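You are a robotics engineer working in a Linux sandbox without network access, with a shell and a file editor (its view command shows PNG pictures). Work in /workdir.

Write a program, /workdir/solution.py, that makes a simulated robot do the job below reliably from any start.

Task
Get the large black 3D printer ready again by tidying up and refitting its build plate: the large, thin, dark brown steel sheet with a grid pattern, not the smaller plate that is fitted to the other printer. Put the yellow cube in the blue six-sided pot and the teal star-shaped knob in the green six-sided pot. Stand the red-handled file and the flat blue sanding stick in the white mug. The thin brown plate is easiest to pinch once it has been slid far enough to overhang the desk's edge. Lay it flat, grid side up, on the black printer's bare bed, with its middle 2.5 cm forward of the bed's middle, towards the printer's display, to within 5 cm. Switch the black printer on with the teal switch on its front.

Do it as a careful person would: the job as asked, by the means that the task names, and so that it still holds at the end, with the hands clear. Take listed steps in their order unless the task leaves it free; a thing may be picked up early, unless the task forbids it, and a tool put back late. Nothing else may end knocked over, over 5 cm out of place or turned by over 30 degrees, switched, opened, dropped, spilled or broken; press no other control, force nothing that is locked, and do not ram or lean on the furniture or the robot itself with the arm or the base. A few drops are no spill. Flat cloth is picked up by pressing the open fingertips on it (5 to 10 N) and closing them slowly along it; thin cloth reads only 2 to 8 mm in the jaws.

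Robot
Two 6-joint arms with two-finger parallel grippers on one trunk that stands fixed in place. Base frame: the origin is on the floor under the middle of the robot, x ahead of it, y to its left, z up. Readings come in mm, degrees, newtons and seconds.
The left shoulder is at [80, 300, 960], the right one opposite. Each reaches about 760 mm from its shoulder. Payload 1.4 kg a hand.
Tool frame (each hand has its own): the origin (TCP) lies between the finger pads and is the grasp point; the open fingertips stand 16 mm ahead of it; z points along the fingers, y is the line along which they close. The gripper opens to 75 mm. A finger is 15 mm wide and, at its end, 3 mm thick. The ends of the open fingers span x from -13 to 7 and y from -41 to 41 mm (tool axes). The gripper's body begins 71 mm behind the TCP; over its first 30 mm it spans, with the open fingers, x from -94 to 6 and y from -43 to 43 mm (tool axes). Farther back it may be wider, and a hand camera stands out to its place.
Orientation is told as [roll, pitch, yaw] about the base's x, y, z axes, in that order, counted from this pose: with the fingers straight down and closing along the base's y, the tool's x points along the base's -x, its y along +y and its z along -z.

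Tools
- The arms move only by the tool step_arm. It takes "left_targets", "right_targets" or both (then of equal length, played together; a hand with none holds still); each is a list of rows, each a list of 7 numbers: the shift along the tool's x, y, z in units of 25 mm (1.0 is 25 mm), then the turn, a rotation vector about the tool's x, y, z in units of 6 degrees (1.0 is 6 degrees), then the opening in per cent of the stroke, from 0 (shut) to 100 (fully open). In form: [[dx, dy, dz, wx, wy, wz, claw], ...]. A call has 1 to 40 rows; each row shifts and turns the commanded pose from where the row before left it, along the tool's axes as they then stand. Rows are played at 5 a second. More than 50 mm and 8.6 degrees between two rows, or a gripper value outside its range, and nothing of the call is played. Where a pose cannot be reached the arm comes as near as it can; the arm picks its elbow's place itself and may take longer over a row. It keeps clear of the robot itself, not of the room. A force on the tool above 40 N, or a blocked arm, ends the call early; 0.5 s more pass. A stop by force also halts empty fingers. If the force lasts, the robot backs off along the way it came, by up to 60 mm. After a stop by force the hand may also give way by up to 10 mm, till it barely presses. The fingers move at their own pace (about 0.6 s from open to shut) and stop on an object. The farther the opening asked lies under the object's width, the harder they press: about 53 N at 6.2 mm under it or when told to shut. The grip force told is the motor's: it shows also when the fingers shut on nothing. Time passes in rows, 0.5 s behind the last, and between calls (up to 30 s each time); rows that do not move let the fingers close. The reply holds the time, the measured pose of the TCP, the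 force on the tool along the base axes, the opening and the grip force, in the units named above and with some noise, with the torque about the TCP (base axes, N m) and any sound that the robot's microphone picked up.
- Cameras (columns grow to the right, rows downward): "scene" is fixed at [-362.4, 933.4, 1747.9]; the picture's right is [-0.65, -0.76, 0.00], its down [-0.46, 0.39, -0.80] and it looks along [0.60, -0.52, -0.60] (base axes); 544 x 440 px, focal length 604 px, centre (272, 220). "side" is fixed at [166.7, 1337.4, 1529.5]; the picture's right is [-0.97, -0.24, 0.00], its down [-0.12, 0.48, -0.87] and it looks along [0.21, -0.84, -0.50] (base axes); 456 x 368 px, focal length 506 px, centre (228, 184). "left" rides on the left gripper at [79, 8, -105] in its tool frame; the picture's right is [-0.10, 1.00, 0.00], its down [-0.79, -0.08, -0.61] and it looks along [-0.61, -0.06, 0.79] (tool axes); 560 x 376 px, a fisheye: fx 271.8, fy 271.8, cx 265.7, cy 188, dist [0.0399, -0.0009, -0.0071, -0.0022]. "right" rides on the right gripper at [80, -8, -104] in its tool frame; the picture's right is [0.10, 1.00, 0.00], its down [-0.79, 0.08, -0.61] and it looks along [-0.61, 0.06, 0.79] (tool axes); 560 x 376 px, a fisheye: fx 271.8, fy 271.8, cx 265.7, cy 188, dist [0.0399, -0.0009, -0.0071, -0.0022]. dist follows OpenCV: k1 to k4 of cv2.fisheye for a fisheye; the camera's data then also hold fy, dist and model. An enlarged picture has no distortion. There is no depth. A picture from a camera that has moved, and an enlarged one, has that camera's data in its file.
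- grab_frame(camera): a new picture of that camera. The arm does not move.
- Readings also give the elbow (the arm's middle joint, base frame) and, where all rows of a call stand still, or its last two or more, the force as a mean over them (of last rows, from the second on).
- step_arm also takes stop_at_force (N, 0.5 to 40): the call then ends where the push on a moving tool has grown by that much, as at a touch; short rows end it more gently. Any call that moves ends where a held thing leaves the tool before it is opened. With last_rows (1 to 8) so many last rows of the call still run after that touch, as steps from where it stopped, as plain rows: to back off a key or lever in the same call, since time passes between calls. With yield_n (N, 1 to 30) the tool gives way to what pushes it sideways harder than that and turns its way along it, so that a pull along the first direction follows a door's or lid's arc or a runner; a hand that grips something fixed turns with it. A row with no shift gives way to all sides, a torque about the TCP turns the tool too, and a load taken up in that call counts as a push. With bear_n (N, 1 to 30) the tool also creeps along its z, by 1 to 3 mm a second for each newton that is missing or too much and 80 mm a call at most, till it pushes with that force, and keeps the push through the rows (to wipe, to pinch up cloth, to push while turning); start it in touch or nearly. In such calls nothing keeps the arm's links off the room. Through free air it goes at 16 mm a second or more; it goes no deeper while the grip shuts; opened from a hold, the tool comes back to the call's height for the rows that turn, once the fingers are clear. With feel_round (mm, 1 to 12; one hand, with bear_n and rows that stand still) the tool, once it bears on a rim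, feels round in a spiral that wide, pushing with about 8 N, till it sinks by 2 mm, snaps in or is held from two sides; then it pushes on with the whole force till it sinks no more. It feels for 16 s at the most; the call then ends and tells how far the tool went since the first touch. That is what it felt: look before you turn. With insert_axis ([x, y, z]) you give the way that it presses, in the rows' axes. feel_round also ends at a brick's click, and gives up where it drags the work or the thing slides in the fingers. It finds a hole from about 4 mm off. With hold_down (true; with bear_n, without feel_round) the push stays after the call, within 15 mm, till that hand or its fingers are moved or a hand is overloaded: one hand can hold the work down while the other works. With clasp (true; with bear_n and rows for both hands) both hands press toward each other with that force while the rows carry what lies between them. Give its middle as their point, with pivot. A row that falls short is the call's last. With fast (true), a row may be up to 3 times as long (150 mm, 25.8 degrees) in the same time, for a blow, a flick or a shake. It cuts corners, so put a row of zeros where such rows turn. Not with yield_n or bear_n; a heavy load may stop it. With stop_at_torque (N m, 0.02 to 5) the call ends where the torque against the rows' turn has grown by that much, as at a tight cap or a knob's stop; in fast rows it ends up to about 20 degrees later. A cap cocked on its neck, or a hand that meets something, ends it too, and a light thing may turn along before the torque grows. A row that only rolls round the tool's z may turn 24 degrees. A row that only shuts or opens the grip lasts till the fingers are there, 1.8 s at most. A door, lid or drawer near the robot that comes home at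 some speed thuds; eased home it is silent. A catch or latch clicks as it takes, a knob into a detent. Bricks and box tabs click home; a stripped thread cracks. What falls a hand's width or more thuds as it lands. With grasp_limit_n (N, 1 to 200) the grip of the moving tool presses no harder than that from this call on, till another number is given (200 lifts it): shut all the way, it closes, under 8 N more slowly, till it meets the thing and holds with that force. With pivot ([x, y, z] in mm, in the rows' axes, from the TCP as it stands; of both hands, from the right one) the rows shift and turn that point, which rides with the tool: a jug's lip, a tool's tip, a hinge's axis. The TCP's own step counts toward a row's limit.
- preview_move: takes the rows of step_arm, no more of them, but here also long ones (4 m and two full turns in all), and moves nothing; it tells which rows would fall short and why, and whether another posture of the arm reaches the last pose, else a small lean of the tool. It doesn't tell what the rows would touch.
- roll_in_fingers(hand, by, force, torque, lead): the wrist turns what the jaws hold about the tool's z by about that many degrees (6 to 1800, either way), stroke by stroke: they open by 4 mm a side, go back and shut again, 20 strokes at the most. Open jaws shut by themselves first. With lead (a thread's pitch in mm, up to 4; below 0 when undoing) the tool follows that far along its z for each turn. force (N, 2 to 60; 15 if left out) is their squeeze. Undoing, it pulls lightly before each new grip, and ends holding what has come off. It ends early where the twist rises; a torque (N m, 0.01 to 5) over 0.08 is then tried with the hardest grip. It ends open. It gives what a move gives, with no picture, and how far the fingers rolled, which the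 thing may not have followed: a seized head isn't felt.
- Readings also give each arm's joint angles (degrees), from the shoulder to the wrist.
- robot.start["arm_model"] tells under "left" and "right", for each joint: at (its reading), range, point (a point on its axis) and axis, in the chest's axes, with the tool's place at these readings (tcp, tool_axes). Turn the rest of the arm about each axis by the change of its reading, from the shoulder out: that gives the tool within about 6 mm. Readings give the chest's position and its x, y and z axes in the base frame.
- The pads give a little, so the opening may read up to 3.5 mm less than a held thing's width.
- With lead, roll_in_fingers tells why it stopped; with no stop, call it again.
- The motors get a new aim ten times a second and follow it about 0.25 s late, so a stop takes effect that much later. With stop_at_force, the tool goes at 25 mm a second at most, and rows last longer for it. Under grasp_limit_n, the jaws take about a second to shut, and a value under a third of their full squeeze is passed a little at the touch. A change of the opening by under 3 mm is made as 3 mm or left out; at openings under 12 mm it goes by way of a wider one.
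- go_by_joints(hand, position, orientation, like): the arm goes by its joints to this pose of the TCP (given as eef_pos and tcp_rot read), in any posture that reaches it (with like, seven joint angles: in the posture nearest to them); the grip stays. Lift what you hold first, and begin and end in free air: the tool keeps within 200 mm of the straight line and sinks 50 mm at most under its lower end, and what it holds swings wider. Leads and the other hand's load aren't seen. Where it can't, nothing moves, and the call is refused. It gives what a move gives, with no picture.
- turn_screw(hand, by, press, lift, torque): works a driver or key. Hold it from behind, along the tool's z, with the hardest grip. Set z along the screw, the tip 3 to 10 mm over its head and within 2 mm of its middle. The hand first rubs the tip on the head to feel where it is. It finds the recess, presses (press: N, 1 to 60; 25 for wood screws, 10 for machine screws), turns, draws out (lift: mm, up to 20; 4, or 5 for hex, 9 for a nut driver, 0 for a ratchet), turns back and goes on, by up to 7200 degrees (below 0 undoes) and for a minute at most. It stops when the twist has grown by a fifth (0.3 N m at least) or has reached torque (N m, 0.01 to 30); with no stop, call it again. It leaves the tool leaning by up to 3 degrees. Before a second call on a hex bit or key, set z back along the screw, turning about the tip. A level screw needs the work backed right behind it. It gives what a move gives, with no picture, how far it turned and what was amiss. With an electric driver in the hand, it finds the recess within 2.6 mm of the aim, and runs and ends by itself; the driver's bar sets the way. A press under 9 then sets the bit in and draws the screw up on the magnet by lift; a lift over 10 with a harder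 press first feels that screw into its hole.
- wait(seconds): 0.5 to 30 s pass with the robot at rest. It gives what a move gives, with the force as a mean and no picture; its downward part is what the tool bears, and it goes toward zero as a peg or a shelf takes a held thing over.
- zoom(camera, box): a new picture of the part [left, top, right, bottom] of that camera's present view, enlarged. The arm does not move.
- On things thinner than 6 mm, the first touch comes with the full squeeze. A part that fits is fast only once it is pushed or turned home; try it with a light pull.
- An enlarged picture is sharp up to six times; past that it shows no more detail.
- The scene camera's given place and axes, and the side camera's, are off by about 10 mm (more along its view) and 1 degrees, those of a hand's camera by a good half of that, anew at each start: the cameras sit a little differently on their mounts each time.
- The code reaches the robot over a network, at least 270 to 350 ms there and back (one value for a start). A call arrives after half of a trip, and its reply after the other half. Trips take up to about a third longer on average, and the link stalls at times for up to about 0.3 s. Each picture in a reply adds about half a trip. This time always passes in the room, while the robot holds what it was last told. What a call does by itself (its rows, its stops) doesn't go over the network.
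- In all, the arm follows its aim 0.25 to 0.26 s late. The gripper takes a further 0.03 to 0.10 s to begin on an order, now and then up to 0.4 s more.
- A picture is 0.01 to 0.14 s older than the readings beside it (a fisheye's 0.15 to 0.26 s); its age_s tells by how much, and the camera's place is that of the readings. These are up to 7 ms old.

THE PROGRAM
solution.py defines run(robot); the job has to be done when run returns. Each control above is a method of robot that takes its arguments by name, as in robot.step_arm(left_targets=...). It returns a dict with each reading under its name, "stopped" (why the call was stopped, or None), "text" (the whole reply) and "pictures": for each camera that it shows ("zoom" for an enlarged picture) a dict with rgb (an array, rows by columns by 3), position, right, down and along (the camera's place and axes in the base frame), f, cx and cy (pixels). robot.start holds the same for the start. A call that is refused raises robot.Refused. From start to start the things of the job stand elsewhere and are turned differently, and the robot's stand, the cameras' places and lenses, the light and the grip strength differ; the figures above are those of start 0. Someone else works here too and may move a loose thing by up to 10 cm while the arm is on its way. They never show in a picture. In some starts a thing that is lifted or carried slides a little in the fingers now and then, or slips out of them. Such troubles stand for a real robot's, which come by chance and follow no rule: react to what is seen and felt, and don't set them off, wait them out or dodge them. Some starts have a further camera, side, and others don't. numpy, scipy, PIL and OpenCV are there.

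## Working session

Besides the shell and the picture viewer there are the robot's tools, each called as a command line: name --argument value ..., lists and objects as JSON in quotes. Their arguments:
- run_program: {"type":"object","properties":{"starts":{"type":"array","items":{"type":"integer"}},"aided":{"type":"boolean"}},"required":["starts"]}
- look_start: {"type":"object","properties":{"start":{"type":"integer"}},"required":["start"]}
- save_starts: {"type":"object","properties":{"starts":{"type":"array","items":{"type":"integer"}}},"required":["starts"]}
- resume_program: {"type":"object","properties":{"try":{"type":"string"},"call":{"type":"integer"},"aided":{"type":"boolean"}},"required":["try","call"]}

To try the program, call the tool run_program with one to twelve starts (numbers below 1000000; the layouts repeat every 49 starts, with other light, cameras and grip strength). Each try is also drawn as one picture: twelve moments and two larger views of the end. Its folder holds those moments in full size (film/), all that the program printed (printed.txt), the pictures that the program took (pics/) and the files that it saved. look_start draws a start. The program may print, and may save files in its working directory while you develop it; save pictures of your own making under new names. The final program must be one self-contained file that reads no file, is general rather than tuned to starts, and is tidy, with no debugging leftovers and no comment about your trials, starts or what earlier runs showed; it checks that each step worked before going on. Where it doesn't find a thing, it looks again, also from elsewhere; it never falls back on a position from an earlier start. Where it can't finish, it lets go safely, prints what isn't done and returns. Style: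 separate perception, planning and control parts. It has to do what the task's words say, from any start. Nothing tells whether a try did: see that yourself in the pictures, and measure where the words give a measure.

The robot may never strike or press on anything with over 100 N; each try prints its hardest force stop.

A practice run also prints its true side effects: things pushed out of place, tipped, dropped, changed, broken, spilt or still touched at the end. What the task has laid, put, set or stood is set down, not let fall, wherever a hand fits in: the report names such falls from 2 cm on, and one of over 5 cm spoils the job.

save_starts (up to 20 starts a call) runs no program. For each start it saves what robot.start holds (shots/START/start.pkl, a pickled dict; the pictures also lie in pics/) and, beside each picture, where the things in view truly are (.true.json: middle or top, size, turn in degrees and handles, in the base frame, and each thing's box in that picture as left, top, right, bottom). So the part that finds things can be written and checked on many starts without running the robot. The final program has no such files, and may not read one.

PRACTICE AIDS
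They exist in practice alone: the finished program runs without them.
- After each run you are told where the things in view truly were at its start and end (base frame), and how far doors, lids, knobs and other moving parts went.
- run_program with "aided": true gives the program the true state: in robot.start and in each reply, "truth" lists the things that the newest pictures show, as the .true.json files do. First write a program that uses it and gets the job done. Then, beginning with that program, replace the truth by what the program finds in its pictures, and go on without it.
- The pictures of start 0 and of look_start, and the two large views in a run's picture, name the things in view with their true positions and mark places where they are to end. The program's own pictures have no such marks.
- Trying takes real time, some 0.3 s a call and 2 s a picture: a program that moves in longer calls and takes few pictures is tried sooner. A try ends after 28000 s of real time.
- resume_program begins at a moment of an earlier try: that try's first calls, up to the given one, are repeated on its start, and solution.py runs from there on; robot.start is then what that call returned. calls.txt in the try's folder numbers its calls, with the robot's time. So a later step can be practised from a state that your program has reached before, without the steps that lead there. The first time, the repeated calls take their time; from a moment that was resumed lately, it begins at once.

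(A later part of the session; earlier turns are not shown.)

```bash
cd /workdir; cat src/30_things.py src/40_planning.py
```

```text
# ======================================================================================
# Perception: things
# ======================================================================================

PLAIN_BLADE = 100.0
LYING = np.diag(np.array([25.0, 25.0, 0.05, 0.05, 0.05, 20.0]) ** 2)
STANDING_FAST = np.diag(np.array([25.0, 25.0, 2.0, 0.3, 0.3, 2.0]) ** 2)


def silhouette(parts, eye):
    """Points on the outline of convex parts as seen from the eye, and the direction in which it runs."""
    along = np.concatenate(parts).mean(axis=0) - eye
    right = np.cross(along, (0.3, 0.7, 0.1))
    axes = np.array([axis / np.linalg.norm(axis) for axis in (right, np.cross(along, right), along)])

    def flat(points):
        seen = (points - eye) @ axes.T
        return np.float32(1000 * seen[:, :2] / seen[:, 2:])

    hulls = [part[cv2.convexHull(flat(part), returnPoints=False).ravel()] for part in parts]
    points, runs = [], []
    for hull in hulls:
        others = [flat(other) for other in hulls if other is not hull]
        for start, end in zip(hull, np.roll(hull, -1, axis=0)):
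            count = math.ceil(np.linalg.norm(end - start) / 2.5)
            edge = start + (np.arange(count)[:, None] + 0.5) / count * (end - start)
            for point, place in zip(edge, flat(edge).tolist()):
                if all(cv2.pointPolygonTest(other, place, False) < 0 for other in others):
                    points.append(point)
                    runs.append((end - start) / np.linalg.norm(end - start))
    return np.array(points), np.array(runs)


def colour_mask(view, kind):
    return (binary_fill_holes(view.coloured(*kind.colour)) if kind.colour else view.pale) & view.free


def painted(view, kind, frame):
    return view.paint([apply(frame, part) for part in kind.parts]) & view.free


def fit_thing(view, kind, frame, spread=LYING):
    """Refine a thing's pose by its outline; give the pose and a quality from 0 to 1."""
    mask = colour_mask(view, kind)
    own = mask & painted(view, kind, frame)
    if own.sum() < 25:
        return frame, 0.0
    if kind.weights:
        unlike = view.rgb @ np.float32(kind.weights)
    else:
        tint = np.median(view.rgb[own], axis=0)
        unlike = np.linalg.norm(np.cross(view.rgb, tint / np.linalg.norm(tint)), axis=-1)
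    for reaches in ((12, 8), (5, 3), (2,)):
        camera = inverse(frame) @ view.pose
        fit = fit_outline(view.lens, unlike, view.free, silhouette(kind.face or kind.parts, camera[:3, 3]),
                          lambda six: inverse(nudge(six)) @ camera, spread, reaches, least_rise=7.0)
        frame = frame @ nudge(fit.change)
    body = painted(view, kind, frame)
    filled = (mask & body).sum() / max(1, body.sum())
    quality = fit.share * min(1.0, filled / (0.75 if kind.colour else 0.9)) ** 2 * min(1.0, fit.shown.mean() / 0.5)
    if kind.is_rod:
        end = kind.parts[0][:, 0].max()
        beyond = box_points((-end - 11, -end - 7, end + 7, end + 11), (0,), (kind.height / 2,))
        quality *= 1 - 1.2 * sample(mask, view.project(apply(frame, beyond))).mean()
    return frame, quality


def colour_spots(view, kind, foot):
    """Rough poses of a thing from the patches of its colour."""
    mask = cv2.morphologyEx(colour_mask(view, kind).astype(np.uint8), cv2.MORPH_OPEN, np.ones((3, 3), np.uint8))
    count, labels, stats, _ = cv2.connectedComponentsWithStats(mask)
    for label in range(1, count):
        if stats[label, cv2.CC_STAT_AREA] < 40:
            continue
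        hits = view.hit(view.lens.rays[labels == label], foot + kind.middle[2])
        centre = (hits.mean(axis=0) + np.median(hits, axis=0)) / 2
        if kind.is_rod:
            along = np.r_[np.linalg.eigh(np.cov(hits[:, :2].T))[1][:, 1], 0.0]
            half = kind.parts[0][:, 0].max()
            ends = np.percentile((hits - centre) @ along, (0.5, 99.5)) + (half, -half)
            frames = [pose(centre + end * along, rot(z=heading(along))) @ pose(-kind.middle) for end in ends]
        else:
            frames = [pose(centre, rot(z=turn)) @ pose(-kind.middle) for turn in np.unique(kind.period * np.arange(3) / 3)]
        if np.linalg.norm(centre - view.pose[:3, 3]) < 750:
            yield from (frame for frame in frames if 0.3 < len(hits) / max(1, painted(view, kind, frame).sum()) < 2.2)


def mug_spots(view):
    """Rough poses of upright pale cylinders with wood beside and before them."""
    grid = np.array([(x, y, DESK) for x in range(250, 1000, 8) for y in range(-100, 850, 8)])
    away = (grid - view.pose[:3, 3]) * (1, 1, 0)
    away /= np.linalg.norm(away, axis=1, keepdims=True) + 1e-9
    aside = np.cross(away, UP)

    def share(mask, offsets):
        points = [grid + a * aside + b * away + c * UP for a, b, c in offsets]
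        return sample(mask & view.free, view.project(np.array(points))).mean(axis=0)

    inside = share(view.pale, [*itertools.product((-28, 0, 28), (0,), (10, 45, 80)), (0, -28, 5), (0, 28, 90)])
    outside = share(view.wood, [*itertools.product((-48, 48), (0,), (0, 40, 80)), (0, -48, 0), (-34, -34, 0), (34, -34, 0)])
    score = inside * outside
    for _ in range(2):
        best = grid[score.argmax()]
        if score.max() > 0.35:
            yield pose(best)
        score[np.linalg.norm(grid - best, axis=1) < 25] = 0.0


def blade_contrast(view, frame):
    """How plainly a file's blade shows ahead of its handle."""
    grid = box_points(np.arange(42.0, 118.0, 3.0), np.arange(-10.0, 10.1, 1.0), (6.0,)).reshape(-1, 21, 3)
    pixels = view.project(apply(frame, grid))
    rows = (sample(view.free, pixels) > 0.99).all(axis=1)
    if rows.sum() < 4:
        return None
    colours = np.dstack([sample(view.rgb[..., channel], pixels[rows]) for channel in range(3)])
    return float(np.abs(np.median(np.diff(colours, axis=1), axis=0)).sum())


def with_blade(view, frame, before):
    """Turn a file's frame so that x points along its blade; None if no blade can be there."""
    ways = [frame, frame @ pose(rotation=rot(z=180))]
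    if before is not None and min(gap(before, way) for way in ways) < 30:
        return min(ways, key=lambda way: gap(before, way))
    seen = [blade_contrast(view, way) for way in ways]
    scores = [PLAIN_BLADE if contrast is None else contrast for contrast in seen]
    return ways[int(np.argmax(scores))] if max(scores) >= PLAIN_BLADE > 0.7 * min(scores) and any(seen) else None


def find(view, kind, before=None, within=math.inf):
    """Pose and quality of the best match for a thing that stands on the desk or the plate."""
    starts = mug_spots(view) if kind is MUG else colour_spots(view, kind, PLATE_TOP if kind in HOLDERS else DESK)
    if before is not None:
        starts = itertools.chain([before], (start for start in starts if apart(start, before) < within))
    best, most = None, 0.0
    for start in starts:
        frame, quality = fit_thing(view, kind, start, STANDING_FAST if kind is PRINTER else LYING)
        if kind is FILE:
            frame = with_blade(view, frame, before)
        elif before is not None and kind.period:
            turn = difference(before, frame)[5]
            frame = frame @ pose(rotation=rot(z=wrap(turn, kind.period) - turn))
        if frame is not None and quality > most:
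            best, most = frame, quality
        if most > 0.85:
            break
    return best, most


def shows_inside(view, kind, frame):
    """Whether a thing's colour shows in the mouth of its holder, which stands at the frame."""
    holder = HOLDERS[kind]
    mouth = drum(holder.radius, holder.height, holder.height + 12) if holder is MUG else ring(27.0, holder.height, 16)
    region = view.paint([apply(frame, mouth)])
    return (colour_mask(view, kind) & region).sum() > (0.012 if holder is MUG else 0.05) * region.sum() > 0


def rod_lean(view, mug):
    """The heading towards which a rod leans out of the mug, or None if none shows there."""
    mask, top = colour_mask(view, FILE) | colour_mask(view, STICK), box_points((110, 138), (-4, 4), (-4, 4))
    scores = {}
    for turn in range(0, 360, 8):
        body = view.paint([apply(pose(mug[:3, 3], rot(z=turn)) @ LEANING, top)])
        scores[turn] = ((mask & body).sum() / max(1, body.sum())
                        - np.mean(np.r_[mask[grown(body, 16) & ~grown(body, 10)], 0]))
    best = max(scores, key=scores.get)
    return best if scores[best] > 0.3 else None


def hidden_by_mug(view, rod, kind, mug):
    """Whether a rod that has been let down is out of sight wherever the mug's wall should hide it."""
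    grid = box_points(kind.span[1] - np.arange(0.0, 110.0, 3.0), (-16, 0, 16), (kind.height / 2,)).reshape(-1, 3, 3)
    pixels = view.project(apply(rod, grid))
    wall = ~grown(~view.paint([apply(mug, drum(MUG.radius, 0, MUG.height))]), 22) & view.lens.lit
    rows = pixels[(sample(wall, pixels) > 0.99).all(axis=1)]
    left, middle, right = sample(view.rgb[..., 1], rows).T
    plain = (sample(view.saturation, rows[:, 1]) < 0.42) & (np.abs(2 * middle - left - right) < 0.25 * (left + right))
    return plain.sum() >= 0.7 * len(plain)


def switch_travel(view, printer):
    """How far the teal switch stands from its off position, or None if it does not show."""
    panel = printer @ PANEL
    camera = inverse(panel) @ view.pose
    rays = view.lens.rays[colour_mask(view, KNOB)] @ camera[:3, :3].T
    hits = camera[:3, 3] + rays * ((1.0 - camera[2, 3]) / np.minimum(rays[:, 2:], -0.01))
    near = hits[(np.abs(hits[:, 0]) < 16) & (np.abs(hits[:, 1] + SWITCH_TRAVEL / 2) < 22)]
    return -float(near[:, 1].mean()) if len(near) > 30 else None


def plate_spots(view):
    """Rough poses of dark rectangles of the plate's size that have wood round them, the best first."""
    cell, cells = 5.0, 260
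    depth, width = round(SHEET_DEPTH / cell), round(SHEET_WIDTH / cell)
    offsets = np.dstack([cell * (np.moveaxis(np.indices((cells, cells)), 0, -1) - cells / 2), np.zeros((cells, cells))])
    dark = (view.saturation < 0.4) & (0.24 * view.light < view.value) & ~view.wood
    spots = []
    for yaw in np.arange(-40.0, 41.0, 4.0):
        grid = apply(pose((500.0, 100.0, DESK), rot(z=yaw)), offsets)
        pixels = view.project(grid)
        sheet, wood, free = (sample(mask & view.free, pixels) for mask in (dark, view.wood, view.free))
        sides = []
        for axis, half, size in ((0, depth // 2, (width, 1)), (1, width // 2, (1, depth))):
            for sign in (-1, 1):
                edge = np.roll(sheet, sign * 2, axis) * np.roll(wood, -sign, axis)
                edge = cv2.dilate(edge, np.ones((3, 3), np.uint8))
                sides.append(np.roll(cv2.blur(edge, size), -sign * half, axis))
        score = np.sqrt(sides).mean(axis=0) - 2 * cv2.blur(free - sheet, (width - 6, depth - 6))
        spots.append((score.max(), pose(grid[np.unravel_index(score.argmax(), score.shape)], rot(z=yaw))))
    return [frame for score, frame in sorted(spots, key=lambda spot: -spot[0])[:3] if score > 0.25]


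def plate_on_bed(view, expected):
    """Pose of the plate on the black bed, by its brighter outline; None if it does not show there."""
    camera, outline = inverse(expected) @ view.pose, plate_outline()
    fit = fit_outline(view.lens, -view.rgb[..., 1], view.free, outline, lambda six: inverse(nudge(six)) @ camera,
                      np.diag(np.array([20.0, 12.0, 3.0, 0.4, 0.4, 3.0]) ** 2), (20, 12, 7, 4, 2), least_rise=5.0)
    return expected @ nudge(fit.change) if fit.good.sum() >= 30 and sides_found(outline, fit) >= 2 else None


class Frames(dict):
    def __missing__(self, kind):
        raise Trouble(f"the {kind.name} has not been found")


class Scene:
    """The latest pose of each thing, as the views have shown it."""

    SURE, STILL_THERE = 0.52, 0.38

    def __init__(self, calibration):
        self.calibration, self.frames, self.stowed = calibration, Frames(), set()
        self.plate_on_desk, self.surveying = False, True
        self.lean = None        # The heading of a rod that is in the mug.

    def take(self, view):
        """Refine the calibration and the view's pose by the plate, and follow the plate if it has moved."""
        calibration = self.calibration
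        if self.plate_on_desk and not calibration.use_plate(view):
            if view.shows(apply(calibration.plate(), plate_outline()[0])) > 0.6:
                self.refit_plate(view, plate_spots(view))

    def refit_plate(self, view, frames):
        """Fit the plate afresh, from each of these rough poses in turn; tell whether it was found."""
        calibration = self.calibration
        kept = calibration.state.copy(), calibration.spread.copy()
        for frame in frames:
            calibration.put_plate(frame)
            if calibration.use_plate(view):
                self.plate_on_desk = True
                return True
        calibration.state, calibration.spread = kept
        return False

    def notice(self, kind, views, within=math.inf):
        """Take the best sighting of a thing in the views; tell whether there is one."""
        before = self.frames.get(kind)
        frame, quality = max((find(view, kind, before, within) for view in views), key=lambda seen: seen[1])
        seen = quality > self.SURE or quality > self.STILL_THERE and before is not None and apart(frame, before) < 6
        if seen:
            self.frames[kind] = frame
        if seen and kind is MUG:
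            self.lean = next((lean for lean in (rod_lean(views[-1], frame), self.lean) if lean is not None), None)
        return seen

    def on_plate(self):
        """The things that, as far as is known, still lie on the plate."""
        places = {kind: apply(inverse(self.calibration.plate()) @ self.frames[kind], [(x, 0, 0) for x in kind.span])
                  for kind in HOLDERS if kind in self.frames and kind not in self.stowed}
        return [kind for kind, ends in places.items()
                if (np.abs(ends[:, :2]) < (SHEET_DEPTH / 2 + 15, SHEET_WIDTH / 2 + 15)).all(axis=1).any()]
# ======================================================================================
# Planning
# ======================================================================================


def block(frame, xs, ys, zs, radius=0.0):
    """An upright obstacle: a box in a level frame, its sides pushed out by the radius."""
    middle = apply(frame, (np.mean(xs), np.mean(ys), np.mean(zs)))
    return np.r_[middle, frame[:2, 0], np.ptp(xs) / 2, np.ptp(ys) / 2, np.ptp(zs) / 2, radius]


def post(at, radius, top):
    return block(pose((at[0], at[1], 0.0)), (0, 0), (0, 0), (DESK - 50, top), radius)


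ROBOT_BODY = [block(pose(), (-90, 172), (-445, 445), (825, 895)), post((-40, 0), 45, 2000),
              post((60, 300), 60, 1010), post((60, -300), 60, 1010)]
HAND_BALLS = np.array([*([x, y, -87, 17] for x in (-78, -44, -10) for y in (-33, 0, 33)),
                       [-44, 0, -118, 33], [-44, 0, -145, 33], [82, 0, -107, 23], [35, 0, -120, 11]], float)


def finger_balls(opening):
    half = opening / 2
    edges = ((2, 1, 13, 4), (2, 2, 0, 5), (1, 4, -15, 6), (-1, 7, -30, 9), (-5, 11, -52, 14),
             (-12, 1, 7, 4), (-22, 2, -8, 5), (-33, 4, -28, 7), (-45, 9, -52, 13))
    return np.array([[x, side * (half + y), z, radius] for x, y, z, radius in edges for side in (-1, 1)], float)


def distances(balls, blocks):
    """For each ball, its distance from the nearest obstacle."""
    blocks = np.asarray(blocks)
    x, y, z = np.moveaxis(balls[:, None, :3] - blocks[:, :3], -1, 0)
    cos, sin = blocks[:, 3:5].T
    outside = np.maximum(np.abs([x * cos + y * sin, y * cos - x * sin]) - blocks[:, 5:7].T[:, None], 0.0)
    aside, above = np.hypot(*outside) - blocks[:, 8], np.abs(z) - blocks[:, 7]
    apart = np.where((aside > 0) & (above > 0), np.hypot(aside, above), np.maximum(aside, above))
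    return apart.min(axis=1) - balls[:, 3]


class Planner:
    """Chooses poses and paths of one arm that are in reach and clear of the obstacles."""

    def __init__(self, calibration, side, blocks, opening=FULL_OPENING, load=()):
        self.calibration, self.side, self.kinematics = calibration, side, calibration.kinematics[side]
        self.things, self.blocks = list(blocks), ROBOT_BODY + list(blocks)
        self.near = np.r_[finger_balls(opening), np.reshape(load, (-1, 4))]

    def holding(self, opening, load=()):
        return Planner(self.calibration, self.side, self.things, opening, load)

    def azimuth(self, point):
        return heading(point[:2] - self.kinematics.root[:2])

    def clearance(self, joints, touching=False):
        """Free millimetres round the hand and forearm; touching lets fingers and load meet the desk."""
        tool = self.calibration.tool(self.side, joints)
        read, (elbow, wrist, hand), axis = self.kinematics.chain(joints)
        links = apply(tool @ inverse(read), [(elbow + wrist) / 2, wrist, hand, hand - 62 * axis])
        own = np.r_[self.near, HAND_BALLS]
        balls = np.r_[np.c_[apply(tool, own[:, :3]), own[:, 3]], np.c_[links, (42, 46, 40, 40)]]
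        heights = balls[:, 2] - balls[:, 3] - DESK
        room = distances(balls, self.blocks)
        if touching:
            heights[:len(self.near)] = np.inf
            room[:len(self.near)] += 8.0
        return min(room.min(), heights.min())

    def penalty(self, poses, touching):
        total = 0.0
        for tool in poses:
            joints, margin = self.calibration.joints(self.side, tool)
            room = self.clearance(joints, touching) if margin >= 3 else -1.0
            if room < 4:
                return math.inf
            total = max(total, 1.5 * max(0.0, 9 - margin) + max(0.0, 18 - room))
        return total

    def best(self, options, touching=False, accept=None):
        """The cheapest feasible of options, each a cost and a list of poses; None if there is none."""
        least, chosen = math.inf, None
        for cost, poses in sorted(options, key=lambda option: option[0]):
            if cost >= least:
                break
            cost += self.penalty(poses, touching)
            if cost < least and (accept is None or accept(poses)):
                least, chosen = cost, poses
        return chosen

    def line(self, start, end):
        """Joint waypoints along the straight way between two poses."""
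        parts = max(1, math.ceil(gap(start, end) / 15))
        return [self.calibration.joints(self.side, between(start, end, part / parts))[0] for part in range(1, parts + 1)]

    def route(self, start, end):
        """Joint waypoints from one posture to another, raised as far as it takes to stay clear."""
        def raised(joints, by):
            return np.clip(joints + by * np.array([0, -1, 0, 0.5, 0, 0]), Kinematics.LOW + 3, Kinematics.HIGH - 3)

        ends = [self.clearance(joints) for joints in (start, end)]
        most, chosen = -math.inf, None
        for first, second in sorted(itertools.product((0, 5, 11, 20, 32), repeat=2), key=sum):
            corners = [start, raised(start, first), raised(end, second), end]
            path = np.concatenate([np.linspace(a, b, 2 + int(np.abs(b - a).max() / 3))[1:]
                                   for a, b in zip(corners, corners[1:])])
            spare = min(self.clearance(joints) - min(25.0, *(room - 1 + np.abs(joints - at).max()
                                                             for room, at in zip(ends, (start, end))))
                        for joints in path)
            if spare > most:
                most, chosen = spare, path
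            if spare >= 0:
                break
        return chosen if most > -18 else None

    def viewpoint(self, target, distance, pitch=5.0, turn=0.0, angle=18.0, asides=(0.0,)):
        """A pose that shows the target from a distance, this angle away from the fingers' direction."""
        target = np.asarray(target, float)
        seen = self.calibration.mount(self.side)[:3, 3]
        options = []
        for tilt, swing, scale, aside in itertools.product((0, 8, -8, 16, 25, 35, 45), (0, 15, -15, 35, -35),
                                                           (1, 0.85, 1.2), asides):
            axes = hand_axes(self.azimuth(target) + turn + swing, pitch + tilt)
            ray = rot(y=-angle) @ rot(x=aside) @ UP
            options.append((abs(tilt) + 0.4 * abs(swing) + 60 * abs(scale - 1),
                            [pose(target - axes @ (seen + scale * distance * ray), axes)]))
        chosen = self.best(options)
        return chosen and chosen[0]


def touching_with(point, axes, at):
    """The pose with these axes whose point, given in the tool's frame, lies at a place."""
    return pose(at - axes @ np.asarray(point, float), axes)


def backed(tool, by):
    return tool @ pose((0.0, 0.0, -by))


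def carried(balls, frame):
    return np.c_[apply(frame, balls[:, :3]), balls[:, 3]]
```

```bash
cd /workdir; cat src/45_plans.py src/50_control.py
```

```text
RODS_IN_MUG = object()


def obstacles(scene, without=()):
    """Blocks for all that is known to stand on the desk; a guard over what has not been seen yet."""
    blocks = []
    for kind, frame in scene.frames.items():
        if kind in without or kind in scene.stowed:
            continue
        if kind is PRINTER:
            boxes = (PRINTER_PANEL, PRINTER_BED, *PRINTER_BOXES)
            blocks += [block(frame, *box) for box in boxes if box not in without]
        else:
            blocks.append(block(frame, kind.span, (0, 0), (-50, kind.height), kind.radius))
    if MUG in scene.frames:
        blocks.append(post(scene.frames[MUG][:3, 3], MUG_HANDLE_REACH, DESK + MUG_HANDLE_TOP))
    if scene.stowed & {FILE, STICK}:
        mug = pose(scene.frames[MUG][:3, 3], rot(z=scene.lean or 0))
        if RODS_IN_MUG not in without:
            blocks.append(post(mug[:3, 3], 62.0, DESK + 155))
        elif scene.lean is not None:
            blocks.append(block(mug, (42, 56), (0, 0), (0, 143), 6.0))
    if not {BLUE_POT, GREEN_POT, MUG} <= set(scene.frames) and scene.surveying:
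        blocks.append(block(pose(), (200, 950), (-900, 900), (DESK, DESK + 100)))
    if PRINTER not in scene.frames:
        blocks.append(block(pose(), (545, 950), (-900, 20), (DESK, DESK + 600)))
    return blocks


def spread_for(kind):
    """The jaws' opening on the way to a thing."""
    return kind.width + 22.0


def plan_pinch(planner, kind, frame):
    """Poses before and at a shallow pinch of the cube, or of the knob by its hub."""
    azimuth, facing = planner.azimuth(frame[:3, 3]), heading(frame[:2, 0])
    yaws = facing + np.arange(0, 360, 90) if kind is CUBE else azimuth + np.array([0, 25, -25, 50, -50, 90, -90])
    pad, height = ((-3, 0, 10), 19.0) if kind is CUBE else ((-1, 0, 11), 21.0)
    options = []
    for yaw, pitch in itertools.product(yaws, (20, 10, 30, 0, 42, 55)):
        grasp = touching_with(pad, hand_axes(yaw, pitch), apply(frame, (0, 0, height)))
        options.append((0.15 * abs(wrap(yaw - azimuth)) + 0.6 * abs(pitch - 20), [backed(grasp, 55), grasp]))
    return planner.best(options, touching=True)


def plan_drop(planner, kind, pot, held):
    """Poses above and deep in a pot; room is left for the fingers where they are wider than what they hold."""
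    azimuth, foot = planner.azimuth(pot[:3, 3]), apply(pot, (0, 0, FLOOR + 12))
    level = math.degrees(math.atan2(-held[0, 2], -held[2, 2]))
    options = []
    for swing, tilt in itertools.product((0, 20, -20, 45, -45, 80, -80), (-5, 0, 10, -12, 20, -20, 32)):
        drop = touching_with(held[:3, 3], hand_axes(azimuth + swing, level + tilt), foot)
        drop = shifted(drop, (0.6 if kind is CUBE else 0.0) * (foot - drop[:3, 3]) * (1, 1, 0))
        options.append((0.1 * abs(swing) + abs(tilt + 5), [shifted(drop, 66 * UP), drop]))
    return planner.best(options)


def rod_grasps(planner, kind, holds, pitches):
    """Costs and poses before and at grasps of a rod; a hold is a frame, a place along its x and a cost."""
    for (way, x, cost), pitch, lean in itertools.product(holds, pitches, (0, 10, -10, 20, -20)):
        yaw = heading(-way[:2, 0])
        lowest = (-4, 0, TIP) if pitch <= 0 else (FINGER_FACE, 0, TIP)
        height = (1.5 if kind is FILE else -0.5) + 0.2 * abs(lean)
        grasp = touching_with(lowest, hand_axes(yaw, pitch, lean), apply(way, (x, 0, height)))
        effort = 0.5 * abs(pitch - pitches[0]) + 2 * abs(lean) + 0.05 * abs(wrap(yaw - planner.azimuth(way[:3, 3])))
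        yield cost + effort, [backed(grasp, 60), grasp]


def plan_rod_grasp(planner, kind, frame, can_stand):
    """A grasp near one end of a rod that lets it be stood up; else any grasp, to lay it out anew."""
    ways = (frame, frame @ pose(rotation=rot(z=180)))
    if kind is FILE:
        ends, places = [(frame, x, cost) for x, cost in ((0, 0), (12, 4), (-14, 4), (24, 9))], (0, 22, -22)
    else:
        ends, places = [(way, x, cost) for way in ways for x, cost in ((-52, 0), (-38, 6))], (0, 28, -28, 55, -55)
    anywhere = [(way, x, 0.1 * abs(x)) for way in ways for x in places]
    return (planner.best(rod_grasps(planner, kind, ends, (-18, -26, -9, 0, 10, 20)), touching=True,
                         accept=lambda poses: can_stand(in_hand(kind, poses[1], frame)))
            or planner.best(rod_grasps(planner, kind, anywhere, (10, 0, -15, 22, 35, 48)), touching=True))


def in_hand(kind, tool, frame):
    """A thing's frame in the tool's once the jaws have centred it; the stick's x is towards the camera's side."""
    held = inverse(tool) @ frame
    middle, axes = apply(held, (0, 0, kind.height / 2)) * (1, 0, 1), held[:3, :3]
    if kind.is_rod:
        along = held[:3, 0] * (1, 0, 1) * (np.sign(held[0, 0]) if kind is STICK else 1.0)
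        along, across = along / np.linalg.norm(along), (0.0, -np.sign(along[0]), 0.0)
        axes = np.array([along, across, np.cross(along, across)]).T
    return pose(middle, axes) @ pose((0, 0, -kind.height / 2))


def plan_laying_out(planner, kind, held, plate):
    """Poses above and at a free place on the plate, where a held rod will be easy to take again."""
    options = []
    for x, y, turn in itertools.product((10, -40, 60), (0, 60, -60), range(-180, 180, 30)):
        place = apply(plate, (x, y, PLATE_TOP - DESK + 1))
        frame = pose(place, rot(z=planner.azimuth(place) + 180 + turn))
        if distances(carried(kind.balls, frame), planner.blocks).min() > 20:
            put = frame @ inverse(held)
            options.append((0.1 * (abs(x - 10) + abs(y)) + 0.2 * abs(abs(turn) - 30), [shifted(put, 50 * UP), put]))
    return planner.best(options, touching=True)


def plan_standing(planner, kind, mug, held, lean):
    """Poses that stand a held rod in the mug: before it, over it, on its floor, and drawn back.

    The first rod is slanted to one side; the next goes in beside the one that leans there already.
    """
    azimuth, depth = planner.azimuth(mug[:3, 3]), MUG.height - FLOOR
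    foot, upright = apply(held, (kind.span[1], 0, kind.height / 2)), 90 - math.degrees(math.atan2(held[2, 0], held[0, 0]))
    places = ([(np.zeros(3), slant) for slant in (13, -13, 0)] if lean is None
              else [(rot(z=lean + turn)[:, 0], 0) for turn in (90, -90)])
    options = []
    for swing, tilt, (side, slant) in itertools.product((0, 15, -15, 32, -32, 50, -50), (0, -8, 8, -16, 16, 24), places):
        axes, ahead = hand_axes(azimuth + swing, upright + tilt, slant), rot(z=azimuth + swing)[:, 0]
        up = axes @ held[:3, 0] / (axes @ held[:3, 0])[2]
        cost = 0.15 * abs(swing) + 0.8 * abs(tilt) + (12 if lean is None and not slant else 0) + 3 * side @ ahead
        if lean is not None:
            ends = 18 * side + np.outer((-depth / 2, depth / 2), up - UP)
            room = min(27 - np.linalg.norm(ends, axis=1).max(), (ends @ side).min() - 10)
            cost += 3 + 3 * max(0.0, 6 - room) if room > 0 else math.inf
        middle = mug[:3, 3] + (FLOOR + depth / 2) * UP + 18 * side
        over, stood = (touching_with(foot, axes, middle + rise * up) for rise in (depth / 2 + 18, 2 - depth / 2))
        options.append((cost, [shifted(over, 8 * UP - 65 * ahead), over, stood, shifted(backed(stood, 60), 30 * UP)]))
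    return planner.best(options, touching=True)


def tab_grips(yaws=(90, -90)):
    """Costs and tool poses, in the plate's frame, for pinching its tab from above."""
    for yaw, pitch in itertools.product(yaws, (0, 12, -12, 24, -22, 35)):
        lowest = (-4, 0, TIP) if pitch < 0 else (FINGER_FACE, 0, TIP) if pitch else (0, 0, TIP)
        yield 0.3 * abs(pitch), touching_with(lowest, hand_axes(yaw, pitch), np.array([TAB_X, 0.0, -2.0]))


def at_tab(printer, x, y, height, lean=0.0):
    """The plate's pose when its tab is at this place in the printer's frame, its far edge raised by the lean."""
    return printer @ pose((x, y, height), rot(y=-lean)) @ pose((-TAB_X, 0, 0))


def level_on_bed(printer, plate):
    """Where a plate comes to lie that is let down on the bed from this pose."""
    over = inverse(printer) @ plate
    return printer @ pose((*over[:2, 3], BED_HEIGHT), rot(z=heading(over[:2, 0])))


def plan_slide(planner, plate, goal):
    """Poses above and on the tab, and on and above it once the plate has been slid to the goal."""
    options = [(cost, [shifted(plate @ grip, 55 * UP), plate @ grip, between(plate, goal, 0.5) @ grip, goal @ grip,
                       shifted(goal @ grip, 55 * UP)]) for cost, grip in tab_grips()]
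    return planner.best(options, touching=True)


def plan_carry(planner, plate, printer):
    """Poses above and on the tab, then those that take the plate up, across, in and down on to the bed.

    Where the arm is too short to lay it level, the plate goes in with its far edge raised, and may end
    short of its goal, but with its middle well over the bed.
    """
    start = apply(inverse(printer) @ plate, (TAB_X, 0, 0))
    front, high = UPRIGHTS_FRONT - 35 - SHEET_DEPTH / 2 + TAB_X, BED_HEIGHT + 22
    lifted = at_tab(printer, min(start[0], front), start[1], high, 3.0)
    way = [between(shifted(plate, 25 * UP), lifted, part) for part in (0.0, 0.5, 1.0)]
    way += [at_tab(printer, front, y, high, 3.0) for y in ((start[1] + BED_Y) / 2, BED_Y)]
    options = []
    for (cost, grip), short, lean in itertools.product(tab_grips(), (0, 12, 25, 38, 50), (2, 5, 8, 11)):
        x = SHEET_GOAL_X + TAB_X - short
        resting = BED_HEIGHT - (BED_FRONT - x) * math.tan(math.radians(lean))
        last = [at_tab(printer, x, BED_Y, resting + rise, lean) for rise in (20.0, -3.0)]
        options.append((cost + 0.5 * short + 2.5 * lean,
                        [shifted(plate @ grip, 55 * UP), plate @ grip, *(frame @ grip for frame in way + last),
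                         shifted(backed(last[1] @ grip, 30), (-12, 0, 0))]))
    return planner.best(options, touching=True)


def plan_handover(left, right, plate, printer):
    """The left hand's slide to a place where the plate overhangs the desk's edge and the right can take it."""
    now = apply(inverse(printer) @ plate, (TAB_X, 0, 0))
    nearest = PRINTER_SIDE + SHEET_WIDTH / 2 + 22
    for overhang, further in itertools.product((20, 45, 0), (0, 30, 70, -10)):
        goal = at_tab(printer, DESK_EDGE - overhang, min(nearest + further, max(now[1], nearest - 15)), 0.0)
        goal[2, 3] = DESK
        slide = plan_slide(left, plate, goal)
        if slide and plan_carry(right, goal, printer):
            return slide
    return None


def plan_push(planner, plate, printer):
    """Poses that push the plate home on the bed, with a finger against each half of its tab."""
    goal = at_tab(printer, SHEET_GOAL_X + TAB_X, apply(inverse(printer) @ plate, (TAB_X, 0, 0))[1], BED_HEIGHT)
    options = []
    for pitch in (38, 45, 31):
        press = touching_with((-19, 0, 3), hand_axes(0, pitch), np.array([TAB_X - TAB_DEPTH / 2, 0.0, TAB_HEIGHT / 2]))
        before, after = (frame @ shifted(press, (-22, 0, 0)) for frame in (plate, goal))
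        options.append((abs(pitch - 38), [shifted(before, 45 * UP), before, goal @ press, after, shifted(after, 45 * UP)]))
    return planner.best(options, touching=True)


def plan_switch(planner, printer, beyond):
    """Poses of the shut fingers off the panel, beside the switch, past its on position, and off again."""
    options = []
    start, end = SWITCH_WIDTH / 2 + 11, SWITCH_WIDTH / 2 + 3 - SWITCH_TRAVEL
    places = ((12, start, 24), (-1, start, -2), (-1, end - beyond, -2), (-1, end + 4, -2), (12, end + 4, 24))
    for pitch, swing in itertools.product((42, 50, 34, 26, 18), (0, 12, -12, 25, -25)):
        axes = hand_axes(heading(printer[:2, 0]) + swing, pitch)
        options.append((0.6 * abs(pitch - 42) + abs(swing),
                        [touching_with((-5, 0, TIP), axes, apply(printer @ PANEL, place)) for place in places]))
    return planner.best(options, touching=True)
# ======================================================================================
# Control
# ======================================================================================


def read_pose(reply, side):
    roll, pitch, yaw = reply[side + "_tcp_rot"]
    return pose(reply[side + "_eef_pos"], rot(z=yaw) @ rot(y=pitch) @ rot(x=roll) @ FINGERS_DOWN)


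def camera_pose(picture):
    left, _, right = np.linalg.svd(np.array([picture["right"], picture["down"], picture["along"]]).T)
    return pose(picture["position"], left @ right)


class Arm:
    """Drives one arm along joint paths, making up for the play that friction leaves in its joints."""

    PLAY = np.array([0.17, 0.5, 0.48, 0.29, 0.33, 0.29])

    def __init__(self, robot, side, calibration):
        self.robot, self.side, self.calibration = robot, side, calibration
        self.kinematics = calibration.kinematics[side]
        self.lens = Lens(robot.start["pictures"][side])
        self._take(robot.start)
        self.aim, self.way, self.opening = self.reading, np.zeros(6), FULL_OPENING

    def _take(self, reply):
        self.reply = reply
        self.reading = read_pose(reply, self.side)
        self.joints = self.kinematics.solve(self.reading)
        self.width = reply[self.side + "_grip_width"]

    @property
    def pose(self):
        return self.calibration.tool(self.side, self.joints)

    @property
    def offset(self):
        """How far the command lies beyond the joints, play aside: the mark of a load or a touch."""
        return self.kinematics.solve(self.aim) - self.joints - self.PLAY * self.way

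    def _send(self, aims):
        goals = []
        for start, end in zip([self.aim, *aims], aims):
            parts = max(1, math.ceil(gap(start, end) / 42))
            goals += [between(start, end, part / parts) for part in range(1, parts + 1)]
        for first in range(0, len(goals), 40):
            batch = goals[first:first + 40]
            steps = [difference(*leg) / (25, 25, 25, 6, 6, 6) for leg in zip([self.aim, *batch], batch)]
            rows = [[*step.tolist(), 100 * self.opening / FULL_OPENING] for step in steps]
            try:
                reply = self.robot.step_arm(**{self.side + "_targets": rows})
            except self.robot.Refused as refusal:
                raise Trouble(f"the {self.side} arm refused a move: {refusal}") from refusal
            self._take(reply)
            self.aim = batch[-1]
            if reply["stopped"] or gap(self.aim, self.reading) > 45:
                self.aim, self.way = self.reading, np.zeros(6)
                raise Trouble(f"the {self.side} arm was stopped: {reply['stopped']}")

    def follow(self, path, speed=180.0, offset=0.0):
        """Go through joint waypoints, easing in and out; the speed is in millimetres a second."""
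        path = np.array([self.joints, *path])
        if min(self.kinematics.margin(joints) for joints in path[1:]) < 0.7:
            raise Trouble(f"the way is out of the {self.side} arm's reach")
        poses = [self.kinematics.forward(joints) for joints in path]
        marks = np.cumsum([0.0] + [gap(a, b) + 1e-6 for a, b in zip(poses, poses[1:])])
        for count in itertools.count(2):
            ramp = np.arange(count) + 0.6
            shares = np.minimum(1.0, np.minimum(ramp / 2.5, ramp[::-1] / 3))
            if marks[-1] / shares.sum() <= speed / 5:
                break
        aims, last = [], self.joints
        for mark in marks[-1] * np.cumsum(shares) / shares.sum():
            joints = np.array([np.interp(mark, marks, column) for column in path.T])
            moved = np.abs(joints - last) > 0.06
            self.way, last = np.where(moved, np.sign(joints - last), self.way), np.where(moved, joints, last)
            aims.append(self.kinematics.forward(joints + offset + self.PLAY * self.way))
        self._send(aims)

    def settle(self, joints, within=1.5, tries=2):
        for _ in range(tries):
            if gap(self.reading, self.kinematics.forward(joints)) <= within:
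                break
            self.follow([joints], offset=self.offset)

    def grip(self, opening):
        self.opening = float(np.clip(opening, 0.0, FULL_OPENING))
        self._send([self.aim])

    def look(self):
        picture = self.robot.grab_frame(camera=self.side)["pictures"][self.side]
        tool = camera_pose(picture) @ inverse(self.calibration.mounts[self.side])
        view = View(self.side, self.lens, picture["rgb"], self.kinematics.solve(tool), self.width)
        self.calibration.place(view)
        return view
```

```bash
cd /workdir; cat src/60_job.py
```

```text
# ======================================================================================
# The job
# ======================================================================================


class Job:
    """The left hand tidies the plate and slides it over; the right lays it on the bed and works the switch."""

    TAB_OPENING, ROD_OPENING = 50.0, 44.0

    def __init__(self, robot):
        start, height = robot.start, robot.start["chest position"][2]
        kinematics = {side: Kinematics((60.0, y, height)) for side, y in (("left", 300.0), ("right", -300.0))}
        mounts = {side: inverse(read_pose(start, side)) @ camera_pose(start["pictures"][side]) for side in kinematics}
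        self.calibration = Calibration(kinematics, mounts)
        self.scene = Scene(self.calibration)
        self.left, self.right = (Arm(robot, side, self.calibration) for side in kinematics)
        self.holding = self.held = None   # The kind of thing in the left hand, and its pose in the tool's frame.
        self.way_back = []                # While the right hand has the plate: the poses that it came by.
        self.laid = None                  # The plate's pose, once it is on the bed.
        self.calibrated = set()

    # ----- Moving and looking -----

    def planner(self, arm, without=(), opening=None):
        holding = self.holding if arm is self.left else None
        if opening is None:
            opening = holding.width if holding else arm.opening
        return Planner(self.calibration, arm.side, obstacles(self.scene, (holding, *without)), opening,
                       carried(holding.balls, self.held) if holding else ())

    def travel(self, arm, goal, speed=200.0):
        path = self.planner(arm).route(arm.joints, self.calibration.joints(arm.side, goal)[0])
        if path is None:
            raise Trouble(f"the {arm.side} arm has no free way")
        arm.follow(path, speed)

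    def straight(self, arm, *goals, speed=80.0, offset=0.0, within=None):
        planner = self.planner(arm)
        path = [joints for leg in zip((arm.pose, *goals), goals) for joints in planner.line(*leg)]
        arm.follow(path, speed, offset)
        if within:
            arm.settle(path[-1], within)

    def lower(self, arm, goal):
        """Go down in short steps, as far as nothing holds the hand back; give the height that is left."""
        start = arm.pose
        steps = math.ceil(gap(start, goal) / 28)
        for step in range(1, steps + 1):
            aim = between(start, goal, step / steps)
            self.straight(arm, aim)
            if arm.pose[2, 3] > aim[2, 3] + 9:
                self.straight(arm, arm.pose)
                break
        return arm.pose[2, 3] - goal[2, 3]

    def park(self, arm):
        sign = 1 if arm is self.left else -1
        self.travel(arm, pose((250.0, sign * 540.0, 1000.0), hand_axes(sign * 50, 10)))

    def look(self, arm):
        view = arm.look()
        self.scene.take(view)
        if self.holding and arm is self.left:
            kind = self.holding
            if arm.width < kind.width / 2:
                raise Trouble(f"the {kind.name} has slipped out")
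            parts = [box_points(kind.span, (-kind.radius, kind.radius), (0, kind.height))] if kind.is_rod else kind.parts
            view.hide([apply(view.pose @ inverse(view.mount) @ self.held, part) for part in parts])
        return view

    def views(self, arm, places):
        """Views of those places that the arm can look at; each is a list of arguments for a viewpoint."""
        for place in places:
            viewpoint = self.planner(arm).viewpoint(*place)
            if viewpoint is not None:
                self.travel(arm, viewpoint)
                yield self.look(arm)

    def locate(self, kind):
        """Look for a thing with the left hand, first round the place where it last was; give that view."""
        asides = (27, -27) if self.holding else (0,)
        places = [((x, y, DESK), 380, 0, 0, 20, asides) for y in (330, 90, 560) for x in (450, 700)]
        if kind in self.scene.frames:
            last = apply(self.scene.frames[kind], kind.middle)
            near, pitch = (320, 10) if kind is MUG else (250, 0)
            places[:0] = [(last, near + back, pitch, turn, 17, asides) for back, turn in ((0, 0), (110, 35), (70, -45))]
        for view in self.views(self.left, places):
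            if self.scene.notice(kind, [view], within=320):
                return view
        raise Trouble(f"the {kind.name} is not to be seen")

    def approach(self, arm, where, plan, seen, seek, what):
        """Go to a plan's first pose and look again, until the thing has stayed where it was planned for.

        What doesn't show from there is sought from farther off. Gives the plan's poses, the first two of
        them set right by the last look.
        """
        stayed = False
        for _ in range(4):
            frame = where()
            poses = plan(frame)
            if poses is None:
                raise Trouble(f"the {arm.side} hand cannot get at the {what}")
            self.travel(arm, poses[0])
            if not seen(self.look(arm)) and not stayed:
                seek()
                stayed = apart(frame, where()) < 7
            elif gap(frame, where()) < 25 and apart(frame, where()) < 12:
                return [where() @ inverse(frame) @ tool for tool in poses[:2]] + poses[2:]
        raise Trouble(f"the {what} is not where the {arm.side} hand expects it")

    def approach_thing(self, kind, plan):
        return self.approach(self.left, lambda: self.scene.frames[kind], plan,
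                             lambda view: self.scene.notice(kind, [view], within=160), lambda: self.locate(kind), kind.name)

    def set_down(self):
        """Put down what the left hand holds; if it has slipped out, note where it will have fallen."""
        arm, kind = self.left, self.holding
        if arm.width > kind.width / 2:
            back = shifted(self.scene.frames[kind] @ inverse(self.held), 2 * UP)
            above, put = (kind.is_rod and plan_laying_out(self.planner(arm), kind, self.held, self.calibration.plate())
                          or (backed(back, 45), back))
            self.travel(arm, above)
            self.lower(arm, put)
        last = arm.pose @ self.held
        self.scene.frames[kind] = pose((*last[:2, 3], PLATE_TOP), rot(z=heading(last[:2, 0])))
        self.holding = None

    def let_go(self, arm):
        """After trouble: set down what the hand still holds, open it and lift it clear."""
        if arm is self.left and self.holding:
            self.set_down()
        if arm is self.right and self.way_back:
            way_back, self.way_back = self.way_back, []
            if arm.width > TAB_DEPTH / 2:
                self.straight(arm, *way_back, speed=70.0)
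        if arm.opening == 0:
            arm.grip(arm.width + 15)
        planner = self.planner(arm)
        for clear in (shifted(backed(arm.pose, 40), 20 * UP), backed(arm.pose, 30), shifted(arm.pose, (-20, 0, 30))):
            if self.calibration.joints(arm.side, clear)[1] > 2 and planner.clearance(arm.joints) < 30:
                self.straight(arm, clear)
                break

    def attempt(self, arm, step, tries=1):
        """Try a step until it goes through; tell whether it did."""
        for _ in range(tries):
            try:
                step()
                return True
            except Trouble as trouble:
                print(f"Trouble: {trouble}.")
            try:
                self.let_go(arm)
            except Trouble as trouble:
                print(f"Trouble while letting go: {trouble}.")
        return False

    # ----- Getting to know the desk -----

    def find_printer(self):
        places = [((x, y, 790), 400, 5) for x, y in ((480, -330), (480, -220), (480, -460), (400, -330))]
        if not any(self.scene.notice(PRINTER, [view]) for view in self.views(self.right, places)):
            raise Trouble("the black printer is not to be seen")

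    def find_plate(self, arm):
        """Find the plate afresh."""
        places = [((480, y, DESK), 410, 0) for y in ((150, 280, 30) if arm is self.left else (0, -130, 130))]
        if self.scene.plate_on_desk:
            places[:0] = [(self.calibration.plate()[:3, 3], distance, 0, turn) for distance, turn in ((370, 0), (400, 30))]
        for view in self.views(arm, places):
            if view.saw_plate or self.scene.refit_plate(view, plate_spots(view)):
                return view
        raise Trouble("the build plate is not to be seen on the desk")

    def calibrate(self, arm):
        """Look at the plate from several sides, with the open fingers against the desk's wood."""
        sides = ((260, 330, 0, 0, 30), (150, 300, -10, 70), (0, 300, -5, -60), (200, 300, -10, 40), (300, 280, -15, 0))
        if arm is self.right:
            sides = ((40, 330, 0, 0), (60, 300, -10, 45), (0, 300, 15, -30), (150, 300, -10, 25), (200, 330, 0, 60))
        middle, views = self.calibration.plate()[:3, 3], []
        arm.opening = FULL_OPENING
        for view in self.views(arm, [(middle + (0, y, 0), *rest) for y, *rest in sides]):
            views.append(view)
            if len(views) > 1 and arm.side not in self.calibrated and self.calibration.use_fingers(views):
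                self.calibrated.add(arm.side)
            if len(views) > 2 and arm.side in self.calibrated:
                break
        return views

    def survey(self):
        views = [self.find_plate(self.left), *self.views(self.left, [((720, 400, 790), 420, 10), ((470, 450, 770), 400, 0)])]
        views += self.calibrate(self.left)
        for view in views:
            if not view.saw_plate:
                self.calibration.place(view)
        for kind in (*HOLDERS, BLUE_POT, GREEN_POT, MUG):
            if not self.scene.notice(kind, views):
                self.attempt(self.left, lambda: self.locate(kind))
        self.scene.surveying = False

    # ----- Tidying -----

    def standing(self, kind, held):
        planner = self.planner(self.left, (kind, RODS_IN_MUG)).holding(self.ROD_OPENING)
        crowded = self.scene.stowed & {FILE, STICK}
        return plan_standing(planner, kind, self.scene.frames[MUG], held, self.scene.lean if crowded else None)

    def pick(self, kind):
        arm = self.left
        arm.opening = spread_for(kind)

        def plan(frame):
            planner = self.planner(arm, (kind,))
            if kind.is_rod:
                return plan_rod_grasp(planner, kind, frame, lambda held: self.standing(kind, held))
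            return plan_pinch(planner, kind, frame)

        before, grasp = self.approach_thing(kind, plan)
        self.straight(arm, before, grasp, speed=60.0, within=1.5)
        arm.grip(0)
        if not 0.6 * kind.width < arm.width < kind.width + 4:
            raise Trouble(f"the fingers missed the {kind.name}")
        self.holding, self.held = kind, in_hand(kind, arm.pose, self.scene.frames[kind])
        self.straight(arm, shifted(between(grasp, before, 0.2), 4 * UP), before)

    def release(self, opening):
        if self.left.width < self.holding.width / 2:
            raise Trouble(f"the {self.holding.name} has slipped out")
        self.left.grip(opening)
        self.holding = None

    def put_in_pot(self, kind):
        arm, pot = self.left, HOLDERS[kind]
        above, inside = self.approach_thing(pot, lambda frame: plan_drop(self.planner(arm, (pot,)), kind, frame, self.held))
        self.straight(arm, above, inside, speed=50.0)
        if arm.pose[2, 3] > inside[2, 3] + 14:
            self.straight(arm, above)
            raise Trouble(f"the {kind.name} does not go into the {pot.name}")
        if arm.pose[2, 3] > inside[2, 3] + 5:
            self.straight(arm, shifted(inside, (inside[2, 3] - arm.pose[2, 3]) * UP))
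        self.release(kind.width + 6)
        self.straight(arm, above)

    def stand_in_mug(self, kind):
        arm = self.left
        for _ in range(2):
            if self.standing(kind, self.held):
                self.locate(MUG)
            poses = self.standing(kind, self.held)
            if poses is None:
                raise Trouble(f"the {kind.name} cannot be stood up as it is held")
            before, over, stood, back = poses
            self.travel(arm, before, speed=170.0)
            self.straight(arm, over, within=2.5)
            if self.lower(arm, stood) < 30 and hidden_by_mug(self.look(arm), arm.pose @ self.held, kind, self.scene.frames[MUG]):
                self.release(self.ROD_OPENING)
                return self.straight(arm, back)
            self.straight(arm, over, before)
        raise Trouble(f"the {kind.name} does not go into the mug")

    def stow(self, kind):
        """Put a thing in its holder and see that it is there."""
        holder = HOLDERS[kind]

        def move():
            for unseen in {holder, kind} - set(self.scene.frames):
                self.locate(unseen)
            self.pick(kind)
            (self.stand_in_mug if kind.is_rod else self.put_in_pot)(kind)

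        def check():
            self.left.opening = 0.0
            if shows_inside(self.locate(holder), kind, self.scene.frames[holder]):
                self.scene.stowed.add(kind)
            else:
                self.locate(kind)

        for _ in range(5):
            self.attempt(self.left, move)
            if not self.attempt(self.left, check, tries=2) or kind in self.scene.stowed:
                break
        return kind in self.scene.stowed

    # ----- The plate -----

    def pinch_tab(self, arm, plan):
        """Pinch the plate by the tab on its front edge; give the rest of the plan's poses."""
        def seen(view):
            return view.saw_plate or self.scene.refit_plate(view, [self.calibration.plate()])

        arm.opening = self.TAB_OPENING
        above, on, *rest = self.approach(arm, self.calibration.plate, plan, seen, lambda: self.find_plate(arm), "plate")
        self.straight(arm, above, on, speed=55.0)
        arm.grip(0)
        if abs(arm.width - TAB_DEPTH) > 4:
            raise Trouble("the fingers missed the plate's tab")
        return rest

    def hand_over(self):
        """Slide the plate over the desk's edge and towards the printer."""
        arm = self.left

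        def plan(plate):
            left, right = (self.planner(hand, opening=self.TAB_OPENING) for hand in (self.left, self.right))
            return plan_handover(left, right, plate, self.scene.frames[PRINTER])

        self.park(self.right)
        self.find_plate(arm)
        midway, end, above = self.pinch_tab(arm, plan)
        grip = inverse(arm.pose) @ self.calibration.plate()
        try:
            self.straight(arm, *(shifted(tool, 2 * UP) for tool in (midway, end)), speed=90.0)
        finally:
            self.calibration.put_plate(arm.pose @ grip, 8.0, 3.0)
        arm.grip(self.TAB_OPENING)
        self.straight(arm, above)
        self.park(arm)

    def measure_printer(self):
        switch = apply(self.scene.frames[PRINTER] @ PANEL, (0, -55, 0))
        for view in self.views(self.right, [(switch, 250, 25, turn) for turn in (0, 20, -20)]):
            if self.scene.notice(PRINTER, [view], within=120):
                return view
        raise Trouble("the printer's front is not to be seen")

    def carry_plate(self):
        arm = self.right
        self.find_plate(arm)
        if arm.side not in self.calibrated:
            self.calibrate(arm)
        arm.opening = 0.0
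        self.measure_printer()
        printer = self.scene.frames[PRINTER]
        first, *way, over, down, back = self.pinch_tab(arm, lambda plate: plan_carry(self.planner(arm), plate, printer))
        grip, self.way_back = inverse(arm.pose) @ self.calibration.plate(), [arm.pose]
        self.straight(arm, first, speed=40.0)
        self.straight(arm, shifted(first, 12 * UP), speed=40.0, within=3.0)
        load = arm.offset
        self.scene.plate_on_desk = False
        for leg in (way[:3], way[3:], [over]):
            self.way_back.insert(0, arm.pose)
            self.straight(arm, *leg, speed=110.0, offset=load)
            if arm.width < TAB_DEPTH / 2:
                raise Trouble("the plate has slipped out")
        self.laid = level_on_bed(printer, over @ grip)
        arm.settle(self.calibration.joints(arm.side, over)[0], 4.0, 1)
        self.straight(arm, down, speed=35.0, offset=arm.offset)
        self.laid, self.way_back = level_on_bed(printer, arm.pose @ grip), []
        arm.grip(self.TAB_OPENING + 10)
        self.straight(arm, back)

    def seat_plate(self):
        """See where the plate lies on the bed, and push it home if it is short."""
        arm, printer = self.right, self.scene.frames[PRINTER]
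        for pushes in range(3):
            arm.opening = 0.0
            tab = apply(self.laid, (TAB_X + 40, 0, 0))
            for view in self.views(arm, [(tab, 290, 25, turn, 16) for turn in (0, 25, -25)]):
                plate = plate_on_bed(view, self.laid)
                if plate is not None:
                    break
            else:
                raise Trouble("the plate is not to be seen on the bed")
            self.laid = plate
            miss = apply(inverse(printer), plate[:3, 3])[:2] - (SHEET_GOAL_X, BED_Y)
            arm.opening = self.TAB_OPENING
            poses = plan_push(self.planner(arm, (PRINTER_BED,)), plate, printer) if miss[0] < -15 and pushes < 2 else None
            if poses is None:
                break
            self.travel(arm, poses[0])
            self.straight(arm, poses[1])
            self.straight(arm, poses[2], speed=40.0)
            self.straight(arm, *poses[3:])
            self.laid = poses[2] @ inverse(poses[1]) @ shifted(plate, (-22, 0, 0))
        if np.linalg.norm(miss) > 45:
            raise Trouble(f"the plate lies {np.linalg.norm(miss):.0f} mm from its place")

    def refit_plate(self):
        if self.scene.on_plate():
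            return False
        self.attempt(self.left, self.hand_over, tries=3)
        for _ in range(4):
            if self.attempt(self.right, self.carry_plate) or self.laid is not None:
                return self.attempt(self.right, self.seat_plate, tries=2)
        return False

    # ----- The switch -----

    def switch_on(self):
        arm = self.right
        arm.opening = 0.0
        for beyond in (7.0, 14.0, 22.0, 30.0, None):
            travel = switch_travel(self.measure_printer(), self.scene.frames[PRINTER])
            if travel is not None and travel > SWITCH_TRAVEL - 3.5:
                return
            if beyond is None:
                break
            off, beside, past, eased, away = self.approach(
                arm, lambda: self.scene.frames[PRINTER],
                lambda printer: plan_switch(self.planner(arm, (PRINTER_PANEL,)), printer, beyond),
                lambda view: True, None, "switch")
            self.straight(arm, off, beside, speed=40.0, within=1.2)
            offset = arm.offset
            self.straight(arm, past, speed=25.0, offset=offset)
            self.straight(arm, eased, away, speed=50.0, offset=offset)
        raise Trouble("the switch does not stay on")

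    def run(self):
        """Do the steps in their order; give what is left undone."""
        for arm, rise in ((self.right, (-40, 0, 90)), (self.left, (0, 0, 70))):
            arm.opening = 0.0
            self.straight(arm, shifted(arm.pose, rise), speed=180.0)
        self.attempt(self.right, self.find_printer, tries=2)
        self.attempt(self.right, lambda: self.park(self.right))
        self.attempt(self.left, self.survey, tries=2)
        undone = [f"the {kind.name} is not in the {holder.name}" for kind, holder in HOLDERS.items() if not self.stow(kind)]
        if not self.refit_plate():
            undone.append("the plate is not in its place on the bed")
        if not self.attempt(self.right, self.switch_on, tries=2):
            undone.append("the printer is not switched on")
        for arm in (self.left, self.right):
            self.attempt(arm, lambda: self.park(arm))
        return undone


def run(robot):
    undone = Job(robot).run()
    print("Not done: " + "; ".join(undone) + "." if undone else "All done.")
```

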